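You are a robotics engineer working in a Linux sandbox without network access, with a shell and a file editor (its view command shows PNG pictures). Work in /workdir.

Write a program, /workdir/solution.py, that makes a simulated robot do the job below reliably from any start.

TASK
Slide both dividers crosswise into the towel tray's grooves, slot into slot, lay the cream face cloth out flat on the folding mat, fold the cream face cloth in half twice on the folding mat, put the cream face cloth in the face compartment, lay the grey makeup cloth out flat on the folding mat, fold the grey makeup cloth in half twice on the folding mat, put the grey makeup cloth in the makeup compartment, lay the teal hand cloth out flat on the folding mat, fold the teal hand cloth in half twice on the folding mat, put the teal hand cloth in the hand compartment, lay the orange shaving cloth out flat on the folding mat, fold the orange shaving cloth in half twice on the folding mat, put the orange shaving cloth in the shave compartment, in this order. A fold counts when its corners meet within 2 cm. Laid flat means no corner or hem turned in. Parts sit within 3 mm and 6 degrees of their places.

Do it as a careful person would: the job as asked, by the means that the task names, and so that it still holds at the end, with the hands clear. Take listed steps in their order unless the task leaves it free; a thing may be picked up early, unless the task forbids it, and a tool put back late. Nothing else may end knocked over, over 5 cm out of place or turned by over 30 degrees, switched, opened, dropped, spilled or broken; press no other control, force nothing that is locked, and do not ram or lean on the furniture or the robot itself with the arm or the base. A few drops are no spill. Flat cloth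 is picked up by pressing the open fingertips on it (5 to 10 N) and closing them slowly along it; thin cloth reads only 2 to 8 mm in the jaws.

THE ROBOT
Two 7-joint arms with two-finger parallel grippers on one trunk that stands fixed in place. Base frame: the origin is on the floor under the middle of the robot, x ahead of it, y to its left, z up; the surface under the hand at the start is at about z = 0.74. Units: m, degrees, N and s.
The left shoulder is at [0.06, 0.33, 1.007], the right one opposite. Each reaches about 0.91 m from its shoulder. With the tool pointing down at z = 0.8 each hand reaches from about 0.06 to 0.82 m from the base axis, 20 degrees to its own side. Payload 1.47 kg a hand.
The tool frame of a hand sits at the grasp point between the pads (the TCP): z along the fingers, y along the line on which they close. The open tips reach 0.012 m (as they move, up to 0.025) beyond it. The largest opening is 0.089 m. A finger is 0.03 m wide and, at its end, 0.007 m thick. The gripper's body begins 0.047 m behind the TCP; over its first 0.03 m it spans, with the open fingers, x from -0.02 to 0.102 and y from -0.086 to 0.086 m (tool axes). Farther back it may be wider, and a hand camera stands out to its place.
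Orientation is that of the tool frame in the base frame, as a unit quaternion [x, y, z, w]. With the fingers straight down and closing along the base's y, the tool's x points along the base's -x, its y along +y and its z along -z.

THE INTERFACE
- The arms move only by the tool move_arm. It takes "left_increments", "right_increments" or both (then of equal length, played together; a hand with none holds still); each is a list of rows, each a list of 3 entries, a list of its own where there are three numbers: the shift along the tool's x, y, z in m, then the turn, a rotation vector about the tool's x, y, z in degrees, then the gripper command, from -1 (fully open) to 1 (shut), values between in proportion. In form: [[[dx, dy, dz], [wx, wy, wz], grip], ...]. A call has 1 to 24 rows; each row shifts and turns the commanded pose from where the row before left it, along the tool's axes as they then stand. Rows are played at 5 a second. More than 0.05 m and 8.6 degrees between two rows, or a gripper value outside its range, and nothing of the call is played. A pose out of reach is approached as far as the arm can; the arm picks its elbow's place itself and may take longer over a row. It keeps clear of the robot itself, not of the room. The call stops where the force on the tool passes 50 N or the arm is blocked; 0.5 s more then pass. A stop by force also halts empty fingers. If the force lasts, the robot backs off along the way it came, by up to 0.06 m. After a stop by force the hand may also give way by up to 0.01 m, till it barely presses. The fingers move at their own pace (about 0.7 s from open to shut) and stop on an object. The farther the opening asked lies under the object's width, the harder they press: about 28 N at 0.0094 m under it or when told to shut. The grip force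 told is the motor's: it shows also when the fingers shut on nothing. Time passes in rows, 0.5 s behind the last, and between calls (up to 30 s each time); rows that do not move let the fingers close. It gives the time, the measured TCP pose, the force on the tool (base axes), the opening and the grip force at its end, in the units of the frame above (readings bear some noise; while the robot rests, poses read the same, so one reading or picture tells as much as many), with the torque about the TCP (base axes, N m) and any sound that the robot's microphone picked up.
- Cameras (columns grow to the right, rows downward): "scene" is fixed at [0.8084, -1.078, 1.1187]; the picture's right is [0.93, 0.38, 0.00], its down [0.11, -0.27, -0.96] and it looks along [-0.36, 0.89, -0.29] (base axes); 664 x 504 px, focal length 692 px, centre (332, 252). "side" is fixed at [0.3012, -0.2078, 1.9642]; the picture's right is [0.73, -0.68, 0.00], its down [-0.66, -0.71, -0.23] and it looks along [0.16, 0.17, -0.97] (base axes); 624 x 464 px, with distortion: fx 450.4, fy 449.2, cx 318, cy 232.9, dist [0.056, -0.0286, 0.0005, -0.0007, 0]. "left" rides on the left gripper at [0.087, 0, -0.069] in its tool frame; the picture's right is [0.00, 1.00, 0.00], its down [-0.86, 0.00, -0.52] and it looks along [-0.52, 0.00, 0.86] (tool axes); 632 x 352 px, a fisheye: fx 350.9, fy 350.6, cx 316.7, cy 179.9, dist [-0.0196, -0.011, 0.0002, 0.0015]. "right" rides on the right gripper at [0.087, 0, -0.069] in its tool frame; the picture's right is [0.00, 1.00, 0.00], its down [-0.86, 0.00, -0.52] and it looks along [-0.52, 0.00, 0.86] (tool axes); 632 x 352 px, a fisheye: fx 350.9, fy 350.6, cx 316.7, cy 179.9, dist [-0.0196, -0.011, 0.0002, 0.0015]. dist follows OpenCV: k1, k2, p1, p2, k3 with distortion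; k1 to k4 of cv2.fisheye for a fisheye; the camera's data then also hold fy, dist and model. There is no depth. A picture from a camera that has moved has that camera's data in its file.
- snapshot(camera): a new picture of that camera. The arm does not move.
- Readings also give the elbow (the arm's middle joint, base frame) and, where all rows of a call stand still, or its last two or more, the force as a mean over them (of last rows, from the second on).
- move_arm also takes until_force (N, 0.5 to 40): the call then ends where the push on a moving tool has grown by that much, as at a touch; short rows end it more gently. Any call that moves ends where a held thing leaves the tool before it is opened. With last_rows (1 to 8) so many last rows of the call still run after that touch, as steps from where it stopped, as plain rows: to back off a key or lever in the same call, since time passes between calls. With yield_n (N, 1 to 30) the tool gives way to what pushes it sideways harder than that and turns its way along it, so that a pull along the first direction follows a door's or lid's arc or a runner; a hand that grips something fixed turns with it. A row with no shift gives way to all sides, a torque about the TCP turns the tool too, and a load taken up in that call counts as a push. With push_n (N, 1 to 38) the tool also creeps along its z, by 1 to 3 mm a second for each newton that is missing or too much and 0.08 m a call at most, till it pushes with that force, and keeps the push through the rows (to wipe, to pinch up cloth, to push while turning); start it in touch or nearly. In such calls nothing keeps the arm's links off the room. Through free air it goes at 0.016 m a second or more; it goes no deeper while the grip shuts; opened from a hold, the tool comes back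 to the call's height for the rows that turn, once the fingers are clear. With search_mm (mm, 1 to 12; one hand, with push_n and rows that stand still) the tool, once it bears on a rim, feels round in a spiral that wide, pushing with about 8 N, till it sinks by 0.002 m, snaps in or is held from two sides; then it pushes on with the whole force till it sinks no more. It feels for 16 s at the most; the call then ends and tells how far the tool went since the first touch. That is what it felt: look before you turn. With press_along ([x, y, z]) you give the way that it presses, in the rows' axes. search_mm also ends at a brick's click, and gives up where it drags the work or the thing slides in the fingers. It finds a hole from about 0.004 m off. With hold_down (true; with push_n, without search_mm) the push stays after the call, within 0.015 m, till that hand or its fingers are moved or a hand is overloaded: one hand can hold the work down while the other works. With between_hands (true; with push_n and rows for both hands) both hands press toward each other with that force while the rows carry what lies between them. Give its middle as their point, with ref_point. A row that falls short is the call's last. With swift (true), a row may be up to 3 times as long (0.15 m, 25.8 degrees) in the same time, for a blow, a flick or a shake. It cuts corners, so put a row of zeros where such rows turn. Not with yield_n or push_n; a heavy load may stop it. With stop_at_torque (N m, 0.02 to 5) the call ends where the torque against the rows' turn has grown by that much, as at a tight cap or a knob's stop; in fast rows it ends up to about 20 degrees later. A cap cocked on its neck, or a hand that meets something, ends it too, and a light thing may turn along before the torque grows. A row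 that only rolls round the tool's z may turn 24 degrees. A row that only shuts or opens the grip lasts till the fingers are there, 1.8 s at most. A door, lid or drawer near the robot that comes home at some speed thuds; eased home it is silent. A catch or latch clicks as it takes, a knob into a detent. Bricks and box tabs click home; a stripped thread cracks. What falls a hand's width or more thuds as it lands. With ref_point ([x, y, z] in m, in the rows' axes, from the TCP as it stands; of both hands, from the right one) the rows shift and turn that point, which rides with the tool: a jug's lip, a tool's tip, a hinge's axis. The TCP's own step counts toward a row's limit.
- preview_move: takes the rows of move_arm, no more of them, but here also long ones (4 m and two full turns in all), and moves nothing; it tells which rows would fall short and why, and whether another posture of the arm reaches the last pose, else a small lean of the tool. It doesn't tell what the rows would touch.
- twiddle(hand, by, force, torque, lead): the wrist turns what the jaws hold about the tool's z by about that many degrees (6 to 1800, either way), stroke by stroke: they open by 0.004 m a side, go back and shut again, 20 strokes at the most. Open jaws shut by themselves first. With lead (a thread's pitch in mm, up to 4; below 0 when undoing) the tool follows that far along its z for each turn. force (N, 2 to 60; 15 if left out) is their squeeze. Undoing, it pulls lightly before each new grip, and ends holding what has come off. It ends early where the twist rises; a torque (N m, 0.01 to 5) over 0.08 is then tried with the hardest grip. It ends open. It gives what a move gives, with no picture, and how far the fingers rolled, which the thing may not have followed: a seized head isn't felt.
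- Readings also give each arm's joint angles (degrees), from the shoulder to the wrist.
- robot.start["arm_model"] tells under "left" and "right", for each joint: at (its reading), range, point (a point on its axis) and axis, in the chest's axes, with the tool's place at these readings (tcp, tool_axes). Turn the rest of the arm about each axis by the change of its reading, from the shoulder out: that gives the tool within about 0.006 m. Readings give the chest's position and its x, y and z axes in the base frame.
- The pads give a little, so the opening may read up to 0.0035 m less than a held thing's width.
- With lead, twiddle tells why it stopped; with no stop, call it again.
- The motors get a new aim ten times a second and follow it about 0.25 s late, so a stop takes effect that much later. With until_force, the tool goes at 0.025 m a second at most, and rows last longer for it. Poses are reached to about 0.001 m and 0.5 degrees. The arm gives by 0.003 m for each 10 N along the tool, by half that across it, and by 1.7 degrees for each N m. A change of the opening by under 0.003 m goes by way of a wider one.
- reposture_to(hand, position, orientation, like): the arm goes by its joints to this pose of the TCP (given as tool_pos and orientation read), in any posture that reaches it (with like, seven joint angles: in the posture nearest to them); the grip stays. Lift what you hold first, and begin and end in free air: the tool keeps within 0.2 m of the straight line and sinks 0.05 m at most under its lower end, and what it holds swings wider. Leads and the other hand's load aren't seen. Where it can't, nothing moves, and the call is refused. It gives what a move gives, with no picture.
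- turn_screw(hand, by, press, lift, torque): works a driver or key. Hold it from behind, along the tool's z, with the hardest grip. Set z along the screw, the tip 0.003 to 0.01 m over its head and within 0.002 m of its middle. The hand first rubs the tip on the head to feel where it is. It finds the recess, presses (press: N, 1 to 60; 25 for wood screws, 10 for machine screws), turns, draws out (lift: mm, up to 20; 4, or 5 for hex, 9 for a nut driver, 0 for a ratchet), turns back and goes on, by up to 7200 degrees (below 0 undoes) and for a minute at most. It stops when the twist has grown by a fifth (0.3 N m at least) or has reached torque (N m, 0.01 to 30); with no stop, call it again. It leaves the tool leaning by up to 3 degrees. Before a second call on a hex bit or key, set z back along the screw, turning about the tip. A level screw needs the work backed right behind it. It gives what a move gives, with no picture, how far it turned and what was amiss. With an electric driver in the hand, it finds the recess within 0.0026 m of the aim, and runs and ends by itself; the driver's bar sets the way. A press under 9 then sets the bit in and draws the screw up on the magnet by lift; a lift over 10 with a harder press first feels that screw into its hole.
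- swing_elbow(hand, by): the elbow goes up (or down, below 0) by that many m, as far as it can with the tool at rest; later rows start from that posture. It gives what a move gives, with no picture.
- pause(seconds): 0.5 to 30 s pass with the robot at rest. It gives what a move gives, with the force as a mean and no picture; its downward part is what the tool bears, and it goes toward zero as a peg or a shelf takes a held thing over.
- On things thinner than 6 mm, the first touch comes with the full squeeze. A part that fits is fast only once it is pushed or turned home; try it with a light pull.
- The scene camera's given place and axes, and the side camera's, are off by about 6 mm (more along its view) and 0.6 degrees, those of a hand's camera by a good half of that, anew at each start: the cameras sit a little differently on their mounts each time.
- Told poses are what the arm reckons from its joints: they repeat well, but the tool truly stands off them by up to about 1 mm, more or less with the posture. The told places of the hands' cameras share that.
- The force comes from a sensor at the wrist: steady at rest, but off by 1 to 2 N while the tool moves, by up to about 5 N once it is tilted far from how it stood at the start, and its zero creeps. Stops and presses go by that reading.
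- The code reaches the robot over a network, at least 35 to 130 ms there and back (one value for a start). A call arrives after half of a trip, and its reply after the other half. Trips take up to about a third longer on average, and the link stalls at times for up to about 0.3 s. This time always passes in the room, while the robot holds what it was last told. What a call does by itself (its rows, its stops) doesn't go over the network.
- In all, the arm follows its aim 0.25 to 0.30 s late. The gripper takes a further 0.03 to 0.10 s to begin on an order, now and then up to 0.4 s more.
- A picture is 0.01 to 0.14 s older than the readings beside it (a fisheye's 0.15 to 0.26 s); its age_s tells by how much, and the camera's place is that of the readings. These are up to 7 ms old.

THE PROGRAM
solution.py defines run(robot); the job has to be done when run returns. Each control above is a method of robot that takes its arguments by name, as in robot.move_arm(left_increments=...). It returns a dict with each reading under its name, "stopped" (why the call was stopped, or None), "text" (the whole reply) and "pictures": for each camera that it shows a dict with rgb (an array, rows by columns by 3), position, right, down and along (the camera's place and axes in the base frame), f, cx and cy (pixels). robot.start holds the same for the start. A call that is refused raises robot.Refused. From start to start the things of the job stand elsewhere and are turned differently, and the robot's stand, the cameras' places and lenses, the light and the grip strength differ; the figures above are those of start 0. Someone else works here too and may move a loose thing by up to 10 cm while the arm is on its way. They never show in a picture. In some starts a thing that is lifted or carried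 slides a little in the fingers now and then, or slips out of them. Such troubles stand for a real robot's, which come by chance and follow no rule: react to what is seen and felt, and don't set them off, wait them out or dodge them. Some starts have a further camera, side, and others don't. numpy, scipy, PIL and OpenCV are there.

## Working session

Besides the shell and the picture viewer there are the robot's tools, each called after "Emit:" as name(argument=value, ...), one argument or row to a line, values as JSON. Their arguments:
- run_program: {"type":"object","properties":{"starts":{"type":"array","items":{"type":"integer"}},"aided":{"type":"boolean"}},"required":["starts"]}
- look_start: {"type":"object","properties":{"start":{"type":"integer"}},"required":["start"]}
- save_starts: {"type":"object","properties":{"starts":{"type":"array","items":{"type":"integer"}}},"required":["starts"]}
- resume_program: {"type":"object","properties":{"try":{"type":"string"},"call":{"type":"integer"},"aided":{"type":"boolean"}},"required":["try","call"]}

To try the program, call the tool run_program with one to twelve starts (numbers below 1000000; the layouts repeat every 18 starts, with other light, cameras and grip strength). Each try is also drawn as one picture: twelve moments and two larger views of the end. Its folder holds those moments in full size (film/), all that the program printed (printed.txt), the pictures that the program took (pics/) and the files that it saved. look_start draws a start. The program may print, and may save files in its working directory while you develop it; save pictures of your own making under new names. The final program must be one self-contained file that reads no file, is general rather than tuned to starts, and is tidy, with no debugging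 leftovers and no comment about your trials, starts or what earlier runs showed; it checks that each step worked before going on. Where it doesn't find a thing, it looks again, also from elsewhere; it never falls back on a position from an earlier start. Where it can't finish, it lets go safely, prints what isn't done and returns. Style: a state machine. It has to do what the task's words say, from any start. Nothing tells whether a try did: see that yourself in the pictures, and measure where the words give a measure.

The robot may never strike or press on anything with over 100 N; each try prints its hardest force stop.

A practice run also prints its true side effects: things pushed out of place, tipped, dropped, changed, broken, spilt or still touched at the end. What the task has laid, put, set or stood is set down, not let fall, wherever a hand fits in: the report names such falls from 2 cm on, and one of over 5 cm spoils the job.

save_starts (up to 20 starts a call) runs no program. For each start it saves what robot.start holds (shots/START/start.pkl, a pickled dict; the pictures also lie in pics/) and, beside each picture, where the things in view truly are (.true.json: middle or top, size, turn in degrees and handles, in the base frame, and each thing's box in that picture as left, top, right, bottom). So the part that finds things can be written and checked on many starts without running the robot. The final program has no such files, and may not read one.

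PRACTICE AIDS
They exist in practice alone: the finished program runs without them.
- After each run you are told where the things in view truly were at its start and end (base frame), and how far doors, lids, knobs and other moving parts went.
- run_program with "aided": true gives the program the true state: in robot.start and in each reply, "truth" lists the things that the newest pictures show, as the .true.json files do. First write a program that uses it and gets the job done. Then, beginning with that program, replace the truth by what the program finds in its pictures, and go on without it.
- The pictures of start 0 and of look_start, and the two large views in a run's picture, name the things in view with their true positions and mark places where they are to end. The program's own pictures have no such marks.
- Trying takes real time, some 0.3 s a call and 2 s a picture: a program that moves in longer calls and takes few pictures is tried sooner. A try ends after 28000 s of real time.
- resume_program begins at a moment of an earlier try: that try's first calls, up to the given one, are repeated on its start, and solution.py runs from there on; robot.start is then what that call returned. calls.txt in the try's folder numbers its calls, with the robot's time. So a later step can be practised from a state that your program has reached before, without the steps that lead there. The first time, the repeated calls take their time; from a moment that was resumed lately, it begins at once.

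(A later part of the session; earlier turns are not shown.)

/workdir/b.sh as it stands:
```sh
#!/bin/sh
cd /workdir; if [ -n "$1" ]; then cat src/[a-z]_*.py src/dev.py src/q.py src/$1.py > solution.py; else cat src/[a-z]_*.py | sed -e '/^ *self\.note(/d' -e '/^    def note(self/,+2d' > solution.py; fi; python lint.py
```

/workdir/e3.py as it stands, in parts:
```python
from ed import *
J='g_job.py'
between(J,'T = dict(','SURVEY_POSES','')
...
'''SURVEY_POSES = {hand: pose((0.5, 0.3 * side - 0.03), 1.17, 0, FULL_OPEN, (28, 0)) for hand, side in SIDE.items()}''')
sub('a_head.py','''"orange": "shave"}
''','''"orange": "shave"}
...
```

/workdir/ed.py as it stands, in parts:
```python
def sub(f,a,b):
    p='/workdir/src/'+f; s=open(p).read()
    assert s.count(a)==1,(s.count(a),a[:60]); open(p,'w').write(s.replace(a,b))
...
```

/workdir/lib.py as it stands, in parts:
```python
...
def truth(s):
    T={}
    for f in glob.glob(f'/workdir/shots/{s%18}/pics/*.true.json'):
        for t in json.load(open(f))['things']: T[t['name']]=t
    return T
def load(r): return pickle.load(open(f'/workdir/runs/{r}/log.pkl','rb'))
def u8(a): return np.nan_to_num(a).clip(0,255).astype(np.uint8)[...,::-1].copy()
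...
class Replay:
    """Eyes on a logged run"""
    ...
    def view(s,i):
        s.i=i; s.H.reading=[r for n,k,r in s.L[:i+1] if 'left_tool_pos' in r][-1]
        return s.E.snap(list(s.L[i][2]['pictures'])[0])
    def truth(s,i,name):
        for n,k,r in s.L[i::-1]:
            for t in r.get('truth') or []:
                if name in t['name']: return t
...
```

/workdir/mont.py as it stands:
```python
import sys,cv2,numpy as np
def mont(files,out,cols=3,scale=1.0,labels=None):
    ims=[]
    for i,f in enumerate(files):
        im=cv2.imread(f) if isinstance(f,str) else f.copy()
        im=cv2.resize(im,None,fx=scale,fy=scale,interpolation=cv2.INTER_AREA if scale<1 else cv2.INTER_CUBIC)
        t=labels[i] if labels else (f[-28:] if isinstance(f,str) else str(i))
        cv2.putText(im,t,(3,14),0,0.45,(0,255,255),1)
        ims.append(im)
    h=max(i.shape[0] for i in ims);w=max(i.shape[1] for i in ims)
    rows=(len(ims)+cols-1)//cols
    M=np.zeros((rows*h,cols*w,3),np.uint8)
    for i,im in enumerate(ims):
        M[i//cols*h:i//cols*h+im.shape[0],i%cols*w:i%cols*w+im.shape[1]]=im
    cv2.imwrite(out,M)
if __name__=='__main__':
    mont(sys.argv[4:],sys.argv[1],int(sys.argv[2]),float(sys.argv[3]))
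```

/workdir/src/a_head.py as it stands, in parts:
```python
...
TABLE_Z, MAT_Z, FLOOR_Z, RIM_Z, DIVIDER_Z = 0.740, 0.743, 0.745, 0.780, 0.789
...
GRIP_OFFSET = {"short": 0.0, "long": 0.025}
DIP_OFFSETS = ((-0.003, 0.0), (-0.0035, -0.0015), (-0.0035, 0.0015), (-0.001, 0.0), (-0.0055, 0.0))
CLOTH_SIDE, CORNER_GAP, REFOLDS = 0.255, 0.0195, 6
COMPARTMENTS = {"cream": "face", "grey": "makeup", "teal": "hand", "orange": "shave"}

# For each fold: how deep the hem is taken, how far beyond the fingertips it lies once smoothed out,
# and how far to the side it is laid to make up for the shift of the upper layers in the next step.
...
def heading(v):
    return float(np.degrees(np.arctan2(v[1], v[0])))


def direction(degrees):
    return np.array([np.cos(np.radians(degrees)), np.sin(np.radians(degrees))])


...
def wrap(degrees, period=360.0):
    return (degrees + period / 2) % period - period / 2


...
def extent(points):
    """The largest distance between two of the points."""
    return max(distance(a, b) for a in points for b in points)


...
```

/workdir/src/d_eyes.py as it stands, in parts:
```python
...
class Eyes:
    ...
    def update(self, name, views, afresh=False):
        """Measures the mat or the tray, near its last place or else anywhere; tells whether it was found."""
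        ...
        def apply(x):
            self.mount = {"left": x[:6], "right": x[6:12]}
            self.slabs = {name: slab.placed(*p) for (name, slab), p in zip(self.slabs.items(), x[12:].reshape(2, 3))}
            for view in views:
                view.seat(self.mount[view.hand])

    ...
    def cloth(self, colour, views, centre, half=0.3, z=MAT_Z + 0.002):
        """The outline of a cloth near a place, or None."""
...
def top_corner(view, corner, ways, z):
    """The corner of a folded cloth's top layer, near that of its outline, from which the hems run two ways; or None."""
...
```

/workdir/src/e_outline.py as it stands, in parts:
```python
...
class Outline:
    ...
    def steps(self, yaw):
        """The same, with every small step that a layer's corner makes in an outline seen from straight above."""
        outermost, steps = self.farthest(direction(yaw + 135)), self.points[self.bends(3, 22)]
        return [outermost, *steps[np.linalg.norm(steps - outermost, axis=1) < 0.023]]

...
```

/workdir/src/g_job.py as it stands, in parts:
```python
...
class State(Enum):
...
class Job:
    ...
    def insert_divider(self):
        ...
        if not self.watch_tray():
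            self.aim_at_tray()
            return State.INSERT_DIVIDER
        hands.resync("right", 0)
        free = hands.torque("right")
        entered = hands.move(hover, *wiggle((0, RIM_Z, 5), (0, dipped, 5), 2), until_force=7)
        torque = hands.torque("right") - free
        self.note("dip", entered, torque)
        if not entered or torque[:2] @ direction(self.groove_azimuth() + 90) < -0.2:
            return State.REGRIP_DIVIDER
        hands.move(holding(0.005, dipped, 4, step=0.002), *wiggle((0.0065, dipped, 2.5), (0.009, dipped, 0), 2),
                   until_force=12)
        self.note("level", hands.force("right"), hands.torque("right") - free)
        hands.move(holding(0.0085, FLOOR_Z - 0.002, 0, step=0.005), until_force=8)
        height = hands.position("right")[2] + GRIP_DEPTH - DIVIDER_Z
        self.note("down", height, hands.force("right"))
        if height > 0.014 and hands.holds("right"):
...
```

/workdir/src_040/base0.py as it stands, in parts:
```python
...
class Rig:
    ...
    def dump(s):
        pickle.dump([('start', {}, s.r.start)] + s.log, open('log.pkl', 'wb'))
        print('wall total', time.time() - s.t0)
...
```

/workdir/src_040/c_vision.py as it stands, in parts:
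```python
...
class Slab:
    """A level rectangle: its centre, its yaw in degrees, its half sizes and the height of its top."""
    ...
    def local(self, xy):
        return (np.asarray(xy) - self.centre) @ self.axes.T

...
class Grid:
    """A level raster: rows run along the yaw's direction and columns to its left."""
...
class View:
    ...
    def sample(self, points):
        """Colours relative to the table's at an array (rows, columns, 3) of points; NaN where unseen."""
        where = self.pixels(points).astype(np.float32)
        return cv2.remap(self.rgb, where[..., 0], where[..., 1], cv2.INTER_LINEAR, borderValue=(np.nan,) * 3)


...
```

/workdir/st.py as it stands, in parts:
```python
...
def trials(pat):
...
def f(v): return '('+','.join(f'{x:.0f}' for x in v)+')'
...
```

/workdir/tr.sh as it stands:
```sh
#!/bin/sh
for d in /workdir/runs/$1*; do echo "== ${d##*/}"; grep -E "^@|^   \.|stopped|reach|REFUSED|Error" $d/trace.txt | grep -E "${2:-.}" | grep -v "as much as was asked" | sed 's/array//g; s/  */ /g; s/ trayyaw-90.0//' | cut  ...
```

View /workdir/v/a.png

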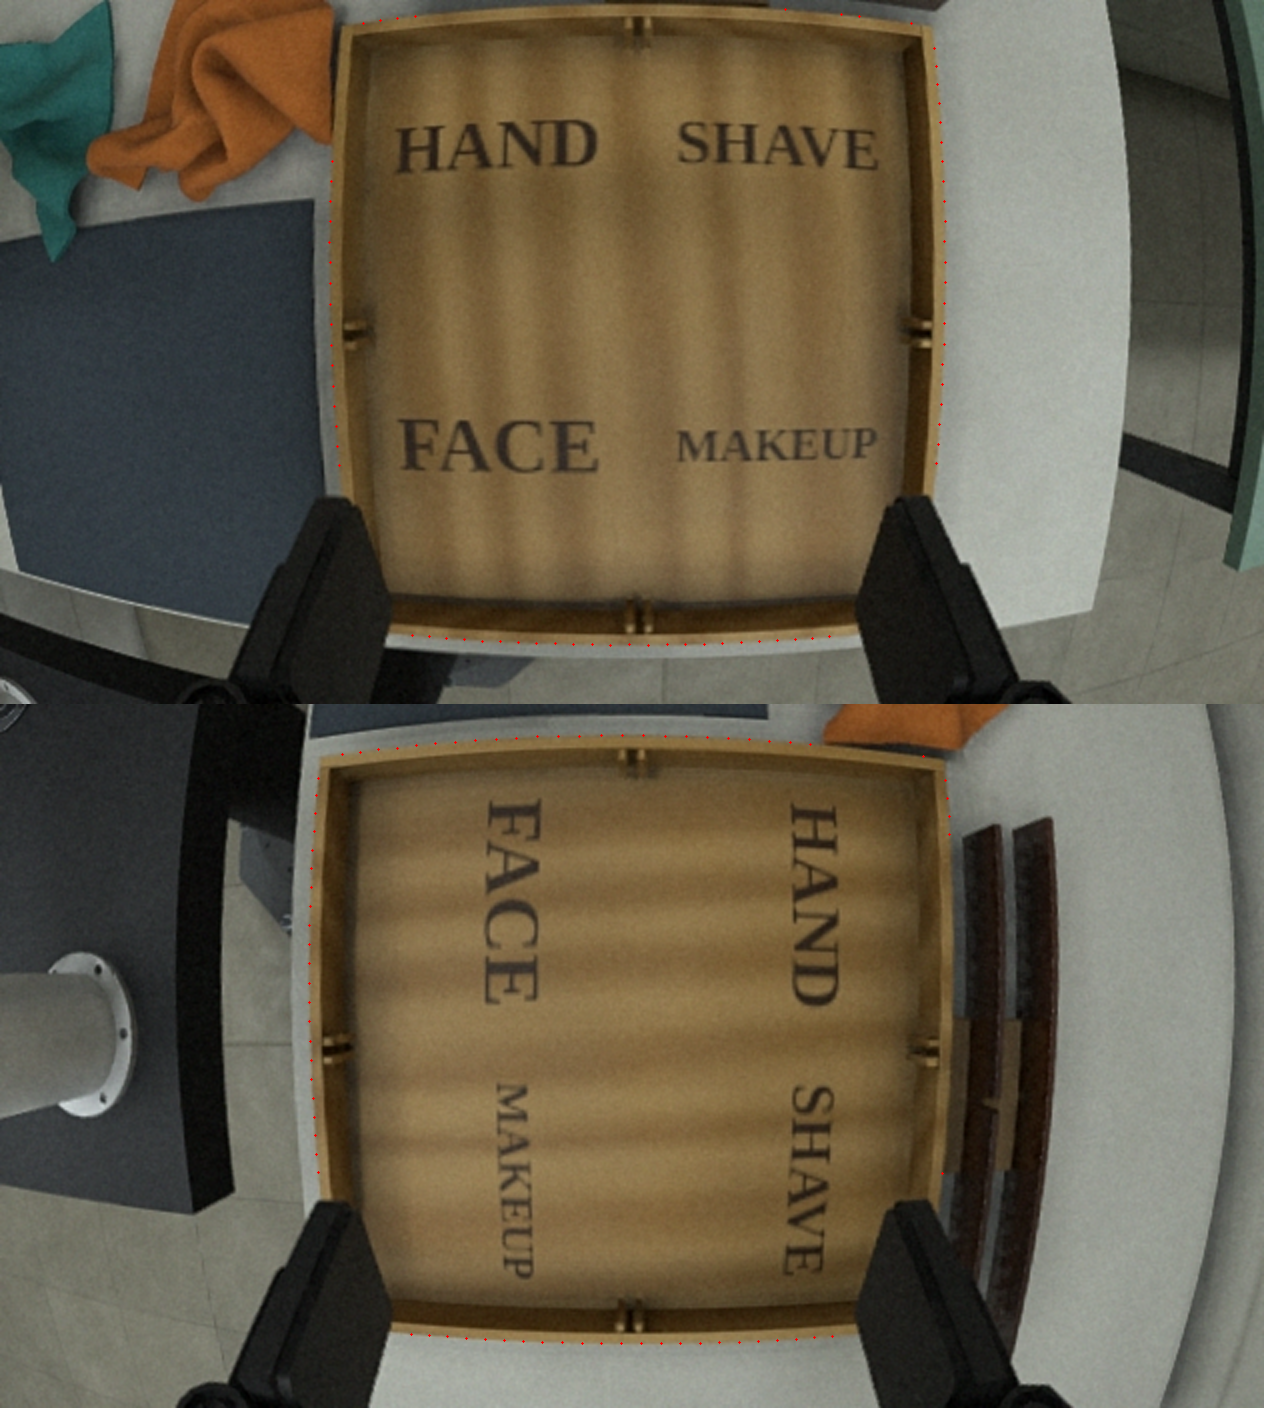

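```bash
cd /workdir && cat > t45.py <<'E'
from lib import *
import sys,re,os
out=[]
for d in sorted(glob.glob('runs/0[234]*')):
    if int(d[5:8])<25 or not os.path.exists(d+'/log.pkl') or not os.path.exists(d+'/eyes.pkl'): continue
    tr=open(d+'/trace.txt').read().split('\n')
    dips=[(int(re.match(r'#(\d+)',tr[j-1])[1]),j) for j,l in enumerate(tr) if l.startswith('   . dip') and tr[j-1].startswith('#')]
    if not dips: continue
    R=Replay(d[5:])
    for i,j in dips:
        res=next(l for l in tr[j:] if l.startswith('@')); nm=res.split()[2]; ok='SEAT' in res
        k=max(x for x in range(i) if R.L[x][0]=='snapshot'); r=R.L[k][2]
        cs={t['name'].split()[0]:np.array(t['top'][:2]) for t in r['truth'] if 'compartment' in t['name']}
        if len(cs)<4: continue
        c=np.mean(list(cs.values()),0); ax=cs['hand']+cs['shave']-cs['face']-cs['makeup']; ay=cs['hand']+cs['face']-cs['shave']-cs['makeup']
        yaw=(heading(ax)+heading(ay)-90)/2-90*(nm=='short')
        h=R.L[k-1][2]; t=R.truth(k,nm+' div') or R.truth(k,nm); az=heading(Rotation.from_quat(h['right_orientation']).apply([1,0,0]))
        e=np.array(t['centre'][:2])-c
        t2=R.truth(i,nm); tq=np.array(R.L[i][2]['right_ft_torque'])-h['right_ft_torque']
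        out.append((d[5:],i,nm,ok,e@direction(yaw)*1e3,e@direction(yaw+90)*1e3,(e@direction(yaw+90)+np.radians(az-yaw)*.17)*1e3,t['centre'][2],t['tilt'],t2['tilt'],tq[:2]@direction(yaw+90)))
pickle.dump(out,open('dips.pkl','wb'))
print(len(out),sum(o[3] for o in out))
for o in out:
    if not o[3] or abs(o[6])>2.6 or o[4]>1.4 or o[4]<-3.5: print(o[0],o[1],o[2],o[3],*np.round(o[4:],3 if 0 else 2))
A=np.array([o[4:7] for o in out if o[3]]); print(A.mean(0),A.std(0))
E
timeout 560 python t45.py
```

```text
149 131
025_start3114 46 short True -1.5 2.5 2.74 0.84 5.0 4.0 -0.02
028_start3118 51 long True 1.5 1.5 1.14 0.84 5.0 5.0 -0.04
028_start3122 29 short True -0.5 1.5 2.67 0.84 5.0 5.0 -0.01
028_start3123 29 short False -0.5 0.5 0.26 0.83 5.0 1.0 -0.2
028_start3123 38 short True -1.5 -2.5 -2.73 0.84 5.0 5.0 -0.06
035_start3131 53 long True 1.5 1.5 1.14 0.83 6.0 6.0 -0.11
038_start3138 29 short True -1.5 2.5 2.76 0.84 5.0 5.0 -0.04
038_start3139 53 long True -2.5 -2.5 -2.87 0.84 5.0 5.0 -0.01
038_start3140 50 long False 2.01 0.99 1.03 0.84 5.0 1.0 -0.27
038_start3140 71 long True 1.5 -1.0 -0.42 0.84 5.0 4.0 -0.02
038_start3141 29 short False -0.0 -2.5 -2.23 0.84 5.0 5.0 -0.08
039_start3143 53 long False -1.0 0.01 -0.9 0.84 5.0 1.0 -0.39
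039_start3143 74 long True 2.01 0.99 1.4 0.83 4.0 5.0 -0.05
039_start3145 53 long False 1.5 -1.0 -0.76 0.84 5.0 1.0 -0.27
039_start3145 71 long False 0.99 -2.01 -2.97 0.84 5.0 1.0 -0.37
039_start3146 53 long True -3.98 -3.02 -3.42 0.84 5.0 5.0 -0.0
040_start3151 53 long True -1.49 -3.0 -2.89 0.83 7.0 5.0 -0.01
041_start3169 29 short False -1.5 1.5 1.23 0.84 5.0 1.0 -0.23
041_start3169 114 long True 1.5 0.0 0.5 0.84 5.0 4.0 0.04
041_start3171 32 short True -0.5 1.5 3.18 0.84 5.0 5.0 -0.05
041_start3171 56 long True 2.5 -1.5 0.23 0.84 5.0 5.0 0.05
041_start3173 29 short True -3.5 -0.5 -0.74 0.84 5.0 5.0 0.02
041_start3173 53 long False -4.5 0.5 2.52 0.84 5.0 3.0 -0.13
043_start3174 29 short True 1.5 1.5 1.77 0.84 5.0 5.0 0.0
043_start3176 62 long False -0.5 0.5 0.13 0.84 5.0 1.0 -0.4
043_start3177 29 short True 2.5 -0.5 0.24 0.84 5.0 5.0 -0.03
043_start3178 29 short True 1.5 1.5 2.71 0.84 5.0 4.0 -0.03
043_start3180 53 long False -0.46 3.51 4.92 0.84 5.0 1.0 -0.15
043_start3180 74 long False 2.53 2.98 4.21 0.84 5.0 1.0 -0.25
043_start3180 93 long False 0.53 4.0 4.59 0.84 5.0 1.0 -0.16
043_start3180 114 long False 3.02 2.98 3.72 0.84 5.0 1.0 -0.21
043_start3180 136 long False 1.01 1.99 3.07 0.84 5.0 0.0 -0.24
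043_start3180 169 long False 1.01 0.99 2.06 0.84 5.0 1.0 -0.27
043_start3180 188 long False 3.03 5.98 7.06 0.84 5.0 1.0 -0.28
043_start3180 207 long False 4.01 1.98 2.37 0.84 5.0 3.0 -0.1
043_start3181 53 long False 3.01 1.98 1.68 0.84 5.0 1.0 -0.25
043_start3181 78 long True 3.99 -1.02 0.77 0.84 5.0 5.0 -0.06
[-0.782 -0.108  0.163] [1.293 1.277 1.391]
```

```bash
cd /workdir && python -c "
import pickle,numpy as np
o=pickle.load(open('dips.pkl','rb')); print(np.sort([x[-1] for x in o if x[3]])[:12].round(2))"; cat t34.py | head -30; ./tr.sh 043_start3179 'orange' 200 | tail -8; ./tr.sh 043_start3179 'packet|tray |gaps|scoop' 260 | tail -7; python t34.py '4379or' 043
```

```text
[-0.11 -0.08 -0.07 -0.07 -0.07 -0.06 -0.06 -0.06 -0.06 -0.06 -0.06 -0.05]
from st import *
import re
ims=[];labs=[];RR={}
for pat in sys.argv[2:]:
  for t in trials(pat):
    S=t['S']; o=[1,0,3,2]
    if 'tray' not in S or not S['tray']['a'][1]: continue
    name=t['run'][1:3]+t['run'][-2:]+t['item'][:2]+str(S['tray']['call'])
    if not re.search(sys.argv[1],name): continue
    if t['run'] not in RR: RR={t['run']:Replay(t['run'])}
    R=RR[t['run']]; i=S['tray']['call']; v=R.view(i); m=np.array(R.truth(i,'folding mat')['top']); c=S['tray']['c'][o]/1e3+m
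    g=Grid(c[3,:2]+(.015,-.012),.04,FLOOR_Z+.018,.00025); im=v.sample(g.points); im=u8(im/np.nanpercentile(im,99)*250)
    for p,col in zip(c,((255,0,0),(0,255,0),(0,255,255),(0,0,255))):
        q=(g.frame.local(v.on_plane(v.pixels(p),FLOOR_Z+.018))+.04)/.00025; cv2.circle(im,(int(q[1]),int(q[0])),3,col,-1)
    ims.append(im[::-1,::-1].copy()); labs.append(name)
mont(ims,'v/a.png',4,1.0,labs)
@314 t=646 orange INSPECT -> FOLD_ONCE [[-125,-129,11],[127,-125,12],[131,124,10],[-126,128,6]] open0.99 top12 d[249,252,257,257,358,360]
@319 t=662 orange FOLD_ONCE -> CHECK_HALF [[-125,-130,9],[-133,-123,15],[-127,133,12],[-126,128,5]] open0.5 top22 d[9,12,251,256,258,263]
@322 t=664 orange CHECK_HALF -> FOLD_AGAIN [[-125,-130,9],[-133,-123,15],[-127,133,12],[-126,128,5]] open0.5 top22 d[9,12,251,256,258,263]
@330 t=688 orange FOLD_AGAIN -> CHECK_QUARTER [[-131,123,20],[-134,135,15],[-127,133,9],[-126,128,3]] open0.27 top43 d[8,9,13,15,16,18]
@333 t=691 orange CHECK_QUARTER -> STOW [[-131,123,20],[-134,135,15],[-127,133,9],[-126,128,3]] open0.27 top43 d[8,9,13,15,16,18]
@342 t=715 orange STOW -> CHECK_STOWED [[102,-427,19],[104,-412,11],[107,-418,6],[106,-435,5]] open0.27 top41 d[8,17,17,17,17,24]
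@349 t=723 orange CHECK_STOWED -> NEXT_ITEM [[102,-427,19],[104,-412,11],[107,-418,6],[106,-435,5]] open0.27 top41 d[8,17,17,17,17,24]
@349 t=723 orange NEXT_ITEM -> REVIEW [[102,-427,19],[104,-412,11],[107,-418,6],[106,-435,5]] open0.27 top41 d[8,17,17,17,17,24]
 . tray [[-0.0051, 0.0068], [0.0016, 0.0132], [-0.0051, 0.0068]] 0.0166 | [[103,-265,26],[95,-263,5],[95,-258,9],[102,-252,14]] open0.27 top47 d[6,10,16,18,20,23]
 . scoop 0.0035 0.004 | 
 . gaps [[-0.0011, 0.0068], [-0.0092, 0.0102]] | [[-125,-130,9],[-133,-123,15],[-127,133,12],[-126,128,5]] open0.5 top22 d[9,12,251,256,258,263]
 . scoop 0.0079 | 
 . packet [[-0.0011, 0.0068], [-0.0075, -0.0009], [-0.0066, 0.0089], [-0.0058, 0.0095], [-0.0071, 0.008]] 0.0111 | [[-131,123,20],[-134,135,15],[-127,133,9],[-126,128,3]] open0.27 top43 d[8,9,13,15,16,18]
 . scoop 0.0167 | 
 . tray [[0.0037, 0.0142], [0.0037, 0.0142]] 0.0166 | [[102,-427,19],[104,-412,11],[107,-418,6],[106,-435,5]] open0.27 top41 d[8,17,17,17,17,24]
```

View /workdir/v/a.png

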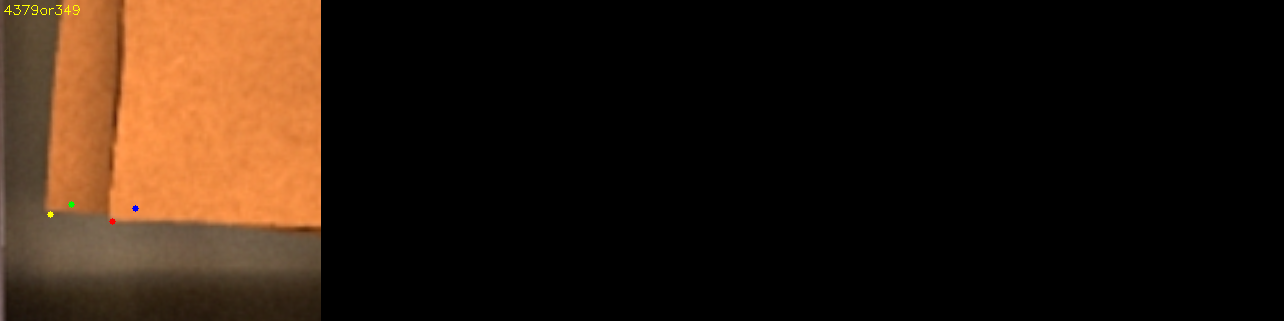

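```bash
cd /workdir && cat st.py | head -30; cat > t46.py <<'E'
from st import *
rows=[]
for pat in ('039','040','041','043'):
  for t in trials(pat):
    S=t['S']; o=[1,0,3,2]
    if 'tray' not in S or 'f2' not in S: continue
    c=S['tray']['c'][o]; m=S['f2']['c'][o]
    rows.append((pat,t['run'][-2:]+t['item'][:2],S['tray']['a'][-1]*1e3,extent(c[:,:2]),S['packet']['a'][-1]*1e3,extent(m[:,:2]),(c[:3,:2]-c[3,:2]).round().astype(int).tolist(),((c[:3,:2]-c[3,:2])-(m[:3,:2]-m[3,:2])).round().astype(int).tolist()))
for r in sorted([r for r in rows if r[0]=='043'],key=lambda r:r[2]): print(r[0],r[1],*np.round(r[2:6]).astype(int),r[6],r[7])
A=np.array([r[6] for r in rows if r[0] in('041','043')]); print(len(A)); print(np.median(A,0),A.std(0))
A=np.array([r[7] for r in rows if r[0] in('041','043')]); print(np.median(A,0),A.std(0))
E
python t46.py
```

```text
from lib import *
import sys
def trials(pat):
    out=[]
    for d in sorted(glob.glob(f'/workdir/runs/{pat}*/data.pkl')):
        D=pickle.load(open(d,'rb')); cur=None
        for e in D:
            if e['tag']=='INSPECT' and e['a'][0]=='FOLD_ONCE':
                c=e['c']; idx=[int((c[:,:2]@s).argmax()) for s in ((1,1),(-1,1),(-1,-1),(1,-1))]
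                cur=dict(run=d.split('/')[-2],item=e['item'],idx=idx,T=e['T'],S={}); out.append(cur); st='flat'
            elif e['tag'] in('INSPECT','FIND_CLOTH','RECOVER'):
                if cur is not None and cur['item']==e['item']: cur['end']=e['tag']
                cur=None
            if cur is not None:
                tag=e['tag']
                while tag in cur['S']: tag+='+'
                cur['S'][tag]=dict(e,c=e['c'][cur['idx']]*1e3)
    return out
def spread(c,n=2): return max(np.linalg.norm((c[i]-c[j])[:n]) for i in range(4) for j in range(i))
def f(v): return '('+','.join(f'{x:.0f}' for x in v)+')'
def rel(c): return ''.join(f(np.r_[(c[i]-c[1])[:2]]) for i in (0,3,2))+f'={spread(c):.0f}/{spread(c,3):.0f}'
if __name__=='__main__':
    tr=trials(sys.argv[1]); keys=[k for k in tr[0]['T'] if len({t['T'][k] for t in tr})>1]; vals={k:sorted({t['T'][k] for t in tr}) for k in keys}; print(vals)
    for t in tr:
        S=t['S']; o=[t['run'][9:],t['item'][:2],''.join(str(vals[k].index(t['T'][k])) for k in keys)]
        if 'CHECK_HALF' in S: c=S['CHECK_HALF']['c']; o+=['1:'+f(c[0]-c[1])+f(c[3]-c[2])]
        for n in sys.argv[2:] or ('FOLD_AGAIN','laid','STOW'):
            if n in S: o+=[n[:1]+':'+rel(S[n]['c'])+f"h{S[n]['top']*1e3:.0f}"]
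        print(*o,t.get('end',''))
043 74te 12 12 10 10 [[0, 0], [1, 12], [-1, 10]] [[-7, -2], [-4, 3], [0, 2]]
043 79gr 12 18 17 14 [[-4, -8], [-1, 1], [-3, 10]] [[-4, 0], [-5, -2], [5, 6]]
043 84cr 12 13 13 11 [[-3, -2], [-1, 11], [-1, 7]] [[-6, -1], [-5, 1], [2, 4]]
043 76te 12 12 16 13 [[-4, 1], [0, 12], [-2, 10]] [[-6, -2], [-3, -1], [1, 4]]
043 82or 13 12 14 11 [[0, 6], [-1, 10], [-1, 12]] [[-4, 3], [2, -1], [3, 4]]
043 83gr 13 12 17 16 [[1, 1], [-1, 12], [-1, 6]] [[-8, -4], [-5, -3], [-2, 2]]
043 85cr 14 12 12 9 [[-2, 1], [2, 8], [0, 12]] [[-3, 1], [-2, 0], [3, 4]]
043 81te 14 14 14 13 [[-4, -1], [-3, 13], [-1, 11]] [[-9, -2], [-8, 1], [1, 5]]
043 83te 14 13 13 10 [[-2, -1], [-1, 9], [1, 12]] [[-6, -5], [-4, -1], [5, 4]]
043 76or 15 14 14 11 [[2, 5], [1, 14], [1, 13]] [[-1, 2], [0, 3], [4, 7]]
043 74or 15 14 15 12 [[-1, 3], [5, 12], [2, 14]] [[-7, -2], [0, 1], [4, 4]]
043 85te 15 15 16 13 [[1, 0], [1, 15], [-4, 10]] [[1, -2], [3, 2], [5, 6]]
043 77te 15 14 15 14 [[3, 3], [2, 14], [0, 8]] [[-2, 0], [4, 2], [9, 2]]
043 75or 15 15 15 13 [[-1, 4], [-2, 14], [2, 15]] [[-7, -1], [-3, 1], [4, 3]]
043 77or 16 16 15 15 [[2, 7], [5, 15], [1, 15]] [[-5, 1], [-2, 2], [1, 4]]
043 75gr 16 14 14 13 [[-4, 1], [-1, 7], [-1, 14]] [[-1, -2], [-4, -2], [5, 3]]
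043 78te 16 15 17 15 [[-8, 5], [-4, 14], [0, 14]] [[-9, -4], [-5, -1], [9, 7]]
043 74gr 16 16 18 12 [[-7, -2], [1, 9], [0, 12]] [[-8, -3], [-7, 0], [1, 4]]
043 85gr 16 16 18 15 [[-10, -3], [-7, 10], [0, 9]] [[-15, -7], [-14, -3], [2, 3]]
043 82gr 16 18 13 11 [[-11, -3], [-7, 10], [1, 11]] [[-14, -6], [-9, -1], [5, 3]]
043 79or 17 23 11 12 [[4, -8], [5, 9], [2, 15]] [[-1, -13], [1, -1], [5, 3]]
043 79te 17 13 11 11 [[-8, 2], [-8, 7], [-1, 13]] [[-9, 1], [-6, -2], [6, 5]]
043 76cr 17 16 15 13 [[-11, -2], [-7, 11], [1, 9]] [[-16, -6], [-12, -1], [3, 6]]
043 83or 17 14 16 14 [[-7, 2], [-2, 14], [1, 12]] [[-12, -2], [-8, 1], [2, 4]]
043 85or 17 16 14 22 [[7, 5], [2, 16], [0, 10]] [[-12, -3], [1, 4], [3, 4]]
043 76gr 17 16 13 14 [[5, 8], [-1, 16], [0, 13]] [[-1, 2], [-4, 2], [1, 3]]
043 74cr 17 18 10 12 [[-5, -1], [-5, 7], [3, 15]] [[-13, -3], [-10, -1], [4, 5]]
043 82cr 17 17 19 15 [[-1, 6], [-2, 17], [-2, 15]] [[-2, 1], [-2, 2], [3, 7]]
043 84or 17 16 10 11 [[-5, -6], [1, 8], [-1, 9]] [[-6, -2], [-2, 1], [3, 3]]
043 83cr 17 16 13 11 [[2, 3], [0, 13], [4, 16]] [[-1, 0], [-2, 2], [5, 5]]
043 77cr 17 15 16 15 [[0, 3], [1, 15], [-3, 7]] [[1, -1], [6, 1], [6, 1]]
043 81or 17 16 15 14 [[-4, 0], [1, 15], [-2, 11]] [[-8, -3], [-3, 2], [2, 5]]
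043 78gr 18 14 12 12 [[3, 4], [7, 9], [2, 14]] [[-1, -1], [2, 0], [6, 3]]
043 81cr 18 19 13 12 [[-4, -2], [-4, 7], [3, 16]] [[-10, -4], [-6, 0], [6, 6]]
043 82te 18 17 14 13 [[4, 4], [4, 17], [1, 11]] [[-1, -1], [3, 4], [5, 4]]
043 75te 18 16 16 16 [[0, 2], [2, 16], [-1, 8]] [[-1, -2], [1, 0], [4, 5]]
043 78or 18 16 12 15 [[2, 6], [0, 16], [0, 14]] [[-7, -1], [-4, 2], [1, 3]]
043 81gr 18 15 12 13 [[-6, 1], [0, 11], [2, 14]] [[-9, -2], [-5, -1], [5, 4]]
043 75cr 18 17 15 11 [[-1, 4], [1, 11], [5, 16]] [[-7, 1], [-5, 3], [7, 6]]
043 79cr 19 18 16 13 [[9, 2], [12, 14], [12, 13]] [[2, 1], [5, 3], [7, 5]]
043 77gr 19 18 18 13 [[7, 5], [5, 17], [1, 12]] [[-1, 1], [2, 4], [6, 7]]
043 84te 19 16 12 11 [[-9, 2], [-7, 10], [2, 14]] [[-10, -5], [-5, -1], [9, 6]]
043 84gr 19 19 14 13 [[3, 4], [5, 18], [0, 11]] [[0, 1], [2, 5], [4, 4]]
043 78cr 19 17 15 16 [[-1, 1], [4, 13], [7, 15]] [[-9, -3], [-5, 0], [2, 4]]
043 83or 20 18 18 13 [[-13, -3], [-4, 12], [-1, 11]] [[-14, -6], [-8, 0], [4, 5]]
043 84te 20 20 10 13 [[-11, -2], [-7, 8], [1, 14]] [[-19, -9], [-13, -3], [2, 4]]
043 82te 21 17 16 14 [[1, 4], [2, 17], [-3, 13]] [[-1, 1], [1, 3], [2, 5]]
043 81gr 21 19 13 13 [[-3, 3], [-2, 10], [5, 18]] [[-12, -1], [-7, 2], [4, 5]]
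043 75cr 22 21 14 11 [[-13, -4], [-8, 9], [2, 11]] [[-15, -5], [-12, -1], [4, 7]]
043 82cr 22 20 15 11 [[-11, -4], [-9, 7], [2, 11]] [[-14, -6], [-11, -4], [6, 7]]
043 75te 23 22 14 16 [[5, 9], [8, 21], [7, 20]] [[-1, 3], [2, 6], [3, 7]]
043 76te 25 23 15 13 [[10, 12], [9, 21], [10, 17]] [[3, 7], [6, 8], [10, 10]]
043 82te 25 22 17 18 [[1, 5], [0, 22], [0, 7]] [[-6, 3], [6, 7], [6, 6]]
043 81or 26 26 13 11 [[-13, -6], [-10, 5], [3, 14]] [[-15, -9], [-13, -5], [5, 3]]
043 85cr 30 25 17 15 [[-22, -12], [-18, 0], [-12, 9]] [[-15, -8], [-13, -3], [2, 3]]
87
[[-1.  3.]
 [ 0. 13.]
 [ 1. 12.]] [[6.075 4.305]
 [5.129 4.24 ]
 [3.501 2.879]]
[[-6. -2.]
 [-3.  1.]
 [ 4.  5.]] [[5.234 3.556]
 [5.087 2.904]
 [2.253 1.632]]
```

```bash
cd /workdir && ./tr.sh 043_start3185 'orange|packet|gaps|rect' 230 | tail -14; cat > t47.py <<'E'
from st import *
rows=[]
for pat in ('040','041','043'):
  for t in trials(pat):
    S=t['S']; o=[1,0,3,2]
    if 'gaps' not in S: continue
    c=S['gaps']['c']; f=S['INSPECT']['c']; g=np.array(S['gaps']['a'][0])*1e3
    tl,trr=(c[0]-c[1])[:2],(c[3]-c[2])[:2]
    rows.append((pat,t['run'][-2:]+t['item'][:2],g[0],tl,(c[1]-f[1])[:2],g[1],trr,(c[2]-f[2])[:2],S['packet']['a'][-1]*1e3 if 'packet' in S else 0, extent(S['f2']['c'][:,:2]) if 'f2' in S else 0))
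for r in rows:
    if max(np.linalg.norm(r[3]),np.linalg.norm(r[6]),r[9])>17.5: print(r[0],r[1],*[np.round(x).astype(int) for x in r[2:]])
A=np.array([np.concatenate(r[2:8]) for r in rows if r[0]=='043']); print(len(rows),len(A)); print(np.median(A,0).round(1),A.std(0).round(1))
print((A[:,2:4]-A[:,0:2]).mean(0),(A[:,2:4]-A[:,0:2]).std(0),(A[:,8:10]-A[:,6:8]).mean(0),(A[:,8:10]-A[:,6:8]).std(0))
E
python t47.py
```

```text
 . rect [[0.1, 0.151], [-0.155, 0.11], [-0.1, -0.141], [0.15, -0.082]] [0.258 0.257 0.256 0.238] 0.0066 0.0643 11.7837 | 
@406 t=845 orange INSPECT -> SPREAD [[-93,-141,4],[155,-78,3],[103,150,4],[-150,109,11]] open0.97 top17 d[234,256,256,257,351,358]
@411 t=861 orange SPREAD -> INSPECT [[126,-126,4],[129,126,3],[-129,131,4],[-128,-127,11]] open1.0 top11 d[252,254,258,258,361,362]
 . rect [[0.127, 0.124], [-0.132, 0.13], [-0.133, -0.128], [0.124, -0.13]] [0.259 0.257 0.257 0.254] 0.0051 0.0667 -0.6452 | 
@414 t=864 orange INSPECT -> FOLD_ONCE [[126,-126,4],[129,126,3],[-129,131,4],[-128,-127,11]] open1.0 top11 d[252,254,258,258,361,362]
@419 t=884 orange FOLD_ONCE -> CHECK_HALF [[-135,-116,12],[-136,137,15],[-118,133,3],[-130,-126,8]] open0.51 top17 d[12,22,250,253,259,263]
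 . gaps [[-0.0083, 0.0072], [-0.0062, 0.0119]] | [[-135,-116,12],[-136,137,15],[-118,133,3],[-130,-126,8]] open0.51 top17 d[12,22,250,253,259,263]
@422 t=886 orange CHECK_HALF -> FOLD_AGAIN [[-135,-116,12],[-136,137,15],[-118,133,3],[-130,-126,8]] open0.51 top17 d[12,22,250,253,259,263]
@427 t=907 orange FOLD_AGAIN -> CHECK_QUARTER [[-140,131,16],[-136,137,8],[-118,133,3],[-137,125,21]] open0.27 top29 d[8,11,18,19,26,27]
 . packet [[-0.0083, 0.0072], [-0.0102, -0.0062], [-0.0065, 0.007], [-0.0056, 0.0075], [-0.0094, -0.0002]] 0.0144 | [[-140,131,16],[-136,137,8],[-118,133,3],[-137,125,21]] open0.27 top29 d[8,11,18,19,26,27]
@430 t=909 orange CHECK_QUARTER -> STOW [[-140,131,16],[-136,137,8],[-118,133,3],[-137,125,21]] open0.27 top29 d[8,11,18,19,26,27]
@442 t=935 orange STOW -> CHECK_STOWED [[102,-424,19],[104,-418,9],[109,-429,5],[102,-434,23]] open0.27 top31 d[11,12,13,16,20,21]
@446 t=939 orange CHECK_STOWED -> NEXT_ITEM [[102,-424,19],[104,-418,9],[109,-429,5],[102,-434,23]] open0.27 top31 d[11,12,13,16,20,21]
@446 t=939 orange NEXT_ITEM -> REVIEW [[102,-424,19],[104,-418,9],[109,-429,5],[102,-434,23]] open0.27 top31 d[11,12,13,16,20,21]
040 51cr [-2  8] [-2  7] [1 0] [1 7] [-14  12] [2 0] 26 20
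040 51te [ 4 12] [ 3 11] [2 0] [-14  12] [-18  15] [ 6 -1] 17 16
040 60cr [ 0 10] [ 0 10] [-1  0] [-16  11] [-17  12] [0 0] 0 0
040 60or [-2 11] [-2 11] [0 0] [-18  12] [-17  14] [ 1 -1] 0 0
040 60or [-16   6] [-15   7] [1 0] [-13   9] [-11  11] [-2  0] 17 19
040 61cr [0 9] [0 8] [0 0] [-16  14] [-19  13] [-2 -1] 0 0
040 61gr [ 3 12] [ 2 11] [1 0] [-20  14] [-21  17] [ 2 -1] 0 0
041 69cr [ 0 11] [ 2 10] [0 0] [ 1 12] [5 9] [-7 -1] 28 25
041 69cr [-4 10] [-3  5] [-1  1] [7 9] [4 7] [-1  0] 19 18
041 69te [28 19] [25 17] [1 0] [-7 20] [-8 20] [0 0] 0 0
041 70te [-15  12] [-16  11] [-1  1] [-15  14] [-13  15] [-1 -1] 0 0
041 70te [-5 11] [-3 11] [-1  0] [-8 16] [-6 14] [0 0] 22 18
041 71te [25 19] [24 17] [1 0] [-10  21] [-9 19] [0 1] 0 0
041 71or [-1 11] [0 9] [0 0] [-2  9] [7 7] [-1 -1] 23 19
041 71or [-6  8] [-8  9] [1 0] [-2 14] [ 3 10] [-1  0] 24 21
041 72gr [-2  5] [1 7] [-2  0] [ 4 12] [5 9] [-2 -1] 25 18
043 77te [-7  6] [-4  5] [0 0] [-14   6] [-17   7] [3 0] 21 16
043 78cr [-3  8] [-1  8] [0 0] [-18   9] [-14  12] [ 1 -1] 0 0
043 78cr [-5 14] [-5 11] [-1 -1] [-11  11] [-12  12] [-2 -2] 22 19
043 78cr [-12   8] [-12   7] [1 0] [-17  12] [-18  14] [2 0] 0 0
043 82te [-15   7] [-14   9] [0 0] [-9 12] [-8 12] [0 0] 17 18
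043 82te [-14   8] [-15   8] [1 0] [-22  11] [-20  11] [0 0] 0 0
043 84gr [0 6] [5 7] [ 0 -1] [2 9] [-11  11] [4 0] 23 21
043 84or [-5 13] [-4 11] [-2 -1] [-6 14] [-6 13] [ 0 -1] 25 22
043 84or [-8  9] [-11   8] [2 1] [-18  10] [-17  12] [0 0] 0 0
043 85cr [0 7] [2 7] [0 0] [-13   7] [-17  10] [ 5 -2] 17 15
043 85te [ 1 13] [-1 13] [0 0] [-10  14] [-12  13] [1 0] 16 13
043 85or [-8  7] [-18   4] [11  2] [-6 12] [-5 10] [-2  1] 14 22
144 64
[-1.8  8.6 -1.   8.   0.   0.  -6.7 10.4 -6.  10.   0.   0. ] [4.3 3.  4.9 2.  1.8 0.7 4.1 1.9 4.4 2.  1.6 0.7]
[ 0.78  -0.453] [2.43 2.4 ] [ 0.083 -0.495] [2.615 1.736]
```

```bash
cd /workdir && cat mk2.py; cat > mk3.py <<'E'
from st import *
out=[];RR={}
for pat in sys.argv[1:]:
  for t in trials(pat):
    S=t['S']; o=[1,0,3,2]
    if 'tray' not in S or not S['tray']['a'][0]: continue
    if t['run'] not in RR: RR={t['run']:Replay(t['run'])}
    R=RR[t['run']]; i=S['tray']['call']; j=S['inside']['call']; m=np.array(R.truth(i,'folding mat')['top']); c=S['tray']['c'][o]/1e3+m
    vs=[R.view(j),R.view(i)]; R.E.update('tray',vs[:1]); yaw=wrap(R.E.slabs['tray'].yaw,90)
    outl=[R.E.cloth(t['item'],[v],c[:,:2].mean(0)+(.06,-.06),.14,FLOOR_Z+.012) for v in vs]
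    tips=outl[1].steps(yaw); top=top_corner(vs[1],tips[0],(direction(yaw),direction(yaw-90)),FLOOR_Z+.022)
    g=Grid(c[:,:2].mean(0)+(.06,-.06),.1,FLOOR_Z+.015,.0006)
    ims=[u8(im/np.nanpercentile(im,99)*250)[::-1,::-1].copy() for im in (v.sample(g.points) for v in vs)]
    out.append(dict(name=t['run'][1:3]+t['run'][-2:]+t['item'][:2]+str(i),c=c,yaw=yaw,pts=[x.points for x in outl],cut=[x.cut for x in outl],tips=tips,top=top,ims=ims,h=S['tray']['top'],w=[S[k]['a'] for k in S if k.startswith('scoop')][-1]))
pickle.dump(out,open('cache3.pkl','wb')); print(len(out))
E
timeout 560 python mk3.py 039 040 041 043
cat > t48.py <<'E'
from lib import *
D=pickle.load(open('cache3.pkl','rb')); X=[];Y=[]
for d in D:
    F=Slab(d['top'],d['yaw'],(0,0),0); f=[]
    for P in d['pts']:
        L=F.local(P)*1e3
        f+=[L[(L[:,0]>a)&(L[:,0]<b),1].min() for a,b in ((-20,25),(50,70),(90,110))]
    L=F.local(d['pts'][0])*1e3
    f+=[L[(L[:,1]>a)&(L[:,1]<b),0].max() for a,b in ((-30,0),(-110,-80))]+[L[(L[:,1]>-115)&(L[:,1]<-95),0].min()]
    T=F.local(d['tips'])*1e3; f+=[T[:,1].max(),T[:,0].min()]
    X.append(f); Y.append(np.r_[(F.local(d['c'][:,:2])*1e3).ravel(),extent(d['c'][:,:2])*1e3])
X=np.array(X);Y=np.array(Y); print(X.mean(0).round(1),X.std(0).round(1))
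y=Y[:,1]
for cols in ([],[9],[0],[3],[0,9],[3,9],[9,10],[0,9,10],[3,9,10],[0,1,2,9,10],list(range(11))):
    A=np.c_[X[:,cols],np.ones(len(X))]; w=np.linalg.lstsq(A,y)[0]; r=y-A@w; k=np.argsort(r)[:4]
    print(cols,w.round(2),r.std().round(2),[(D[i]['name'],round(r[i]),round(y[i]),round(Y[i,-1])) for i in k])
E
python t48.py
```

```text
from st import *
out=[];RR={}
for pat in sys.argv[1:]:
  for t in trials(pat):
    S=t['S']; o=[1,0,3,2]
    if 'tray' not in S: continue
    if t['run'] not in RR: RR={t['run']:Replay(t['run'])}
    R=RR[t['run']]; R.E.mark_table(); i=S['tray']['call']; v=R.view(i); m=np.array(R.truth(i,'folding mat')['top']); c=S['tray']['c'][o]/1e3+m
    tr=R.truth(i,'towel tray'); E=Eyes.__new__(Eyes)
    out.append(dict(name=t['run'][1:3]+t['run'][-2:]+t['item'][:2]+str(i),item=t['item'],tag='tray',c=c,g=np.array(S['gaps']['a'][0])*1e3,f2=S['f2']['c'][o],views=[v.__dict__],slabs={k:(s.centre if k=='mat' else tr['centre'][:2],s.yaw,s.half,s.z) for k,s in R.E.slabs.items()}))
pickle.dump(out,open('cache2.pkl','wb')); print(len(out))Traceback (most recent call last):
  File "/workdir/mk3.py", line 10, in <module>
    outl=[R.E.cloth(t['item'],[v],c[:,:2].mean(0)+(.06,-.06),.14,FLOOR_Z+.012) for v in vs]
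          ~~~~~~~~~^^^^^^^^^^^^^^^^^^^^^^^^^^^^^^^^^^^^^^^^^^^^^^^^^^^^^^^^^^^
  File "<string>", line 651, in cloth
  File "<string>", line 645, in silhouette
AttributeError: 'NoneType' object has no attribute 'outside'
Traceback (most recent call last):
  File "/workdir/t48.py", line 2, in <module>
    D=pickle.load(open('cache3.pkl','rb')); X=[];Y=[]
                  ~~~~^^^^^^^^^^^^^^^^^^^
FileNotFoundError: [Errno 2] No such file or directory: 'cache3.pkl'
```

```bash
cd /workdir && sed -i "s/R=RR\[t\['run'\]\]; i=/R=RR[t['run']]; R.E.mark_table(); i=/; s/^    g=Grid/    if top is None: continue\n    g=Grid/" mk3.py && timeout 570 python mk3.py 039 040 041 043 && python t48.py
```

```text
135
[-129.  -127.4 -127.7 -133.2 -131.4 -102.2  129.2  124.9   -9.5   13.7   -2. ] [ 5.2  5.5  5.7  5.   5.9 12.3  5.3  6.3  6.8  2.9  5.2]
[] [1.57] 4.4 [('4385cr126', -14, -12, 25), ('4379or349', -11, -9, 23), ('4379gr209', -10, -8, 18), ('4053gr199', -9, -7, 24)]
[9] [  1.02 -12.39] 3.27 [('4379or349', -12, -9, 23), ('4381or511', -9, -7, 26), ('4385cr126', -9, -12, 25), ('4381cr156', -7, -4, 19)]
[0] [ 0.27 35.82] 4.18 [('4385cr126', -14, -12, 25), ('4379or349', -11, -9, 23), ('4379gr209', -9, -8, 18), ('4170cr128', -8, -7, 18)]
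[3] [ 0.34 47.12] 4.05 [('4385cr126', -12, -12, 25), ('4379or349', -10, -9, 23), ('4379gr209', -8, -8, 18), ('4170cr128', -8, -7, 18)]
[0, 9] [0.15 0.96 7.9 ] 3.18 [('4379or349', -11, -9, 23), ('4385cr126', -9, -12, 25), ('4381cr156', -7, -4, 19), ('4381or511', -7, -7, 26)]
[3, 9] [ 0.22  0.94 18.5 ] 3.08 [('4379or349', -11, -9, 23), ('4385cr126', -8, -12, 25), ('4381cr156', -7, -4, 19), ('3943cr190', -6, -3, 17)]
[9, 10] [ 0.77  0.27 -8.41] 3.04 [('4379or349', -12, -9, 23), ('3943cr190', -7, -3, 17), ('4381cr156', -7, -4, 19), ('4067gr227', -6, -3, 18)]
[0, 9, 10] [0.12 0.75 0.25 6.71] 2.98 [('4379or349', -12, -9, 23), ('3943cr190', -7, -3, 17), ('4381cr156', -7, -4, 19), ('4067gr227', -6, -3, 18)]
[3, 9, 10] [ 0.19  0.73  0.23 16.74] 2.9 [('4379or349', -11, -9, 23), ('3943cr190', -7, -3, 17), ('4381cr156', -6, -4, 19), ('4067gr227', -6, -3, 18)]
[0, 1, 2, 9, 10] [ 0.09  0.23 -0.08  0.7   0.22 23.84] 2.81 [('4379or349', -11, -9, 23), ('3943cr190', -7, -3, 17), ('4381cr156', -6, -4, 19), ('4067gr227', -6, -3, 18)]
[0, 1, 2, 3, 4, 5, 6, 7, 8, 9, 10] [-0.14  0.26 -0.03  0.57 -0.25  0.03  0.1  -0.06  0.05  0.63  0.14 45.38] 2.52 [('4379or349', -10, -9, 23), ('4067gr227', -6, -3, 18), ('3943cr190', -5, -3, 17), ('4382te447', -5, 6, 22)]
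```

```bash
cd /workdir
python - <<'E'
from ed import *
sub('a_head.py','DIP_OFFSETS = ((-0.003, 0.0), (-0.0035, -0.0015), (-0.0035, 0.0015), (-0.001, 0.0), (-0.0055, 0.0))\n','')
sub('a_head.py','# For each fold:','''# Where a divider's leading end is dipped, try after try: ahead of its seat and to the left of it.
DIP_OFFSETS = ((-0.0033, 0.0), (-0.0045, -0.0028), (-0.0045, 0.0028), (-0.001, 0.0), (-0.006, 0.0),
               (-0.002, -0.004), (-0.002, 0.004))

# For each fold:''')
sub('g_job.py','+ 90) < -0.2:','+ 90) < -0.14:')
E
cat > src/x1.py <<'E'
class Exp(Dev):
    LIMIT=500; SNAP=()
    def __init__(s,r): super().__init__(r); s.todo=s.todo[:2]
    def review(s): return State.DONE
E
./b.sh x1
```

```text
built ok 1692 lines
```

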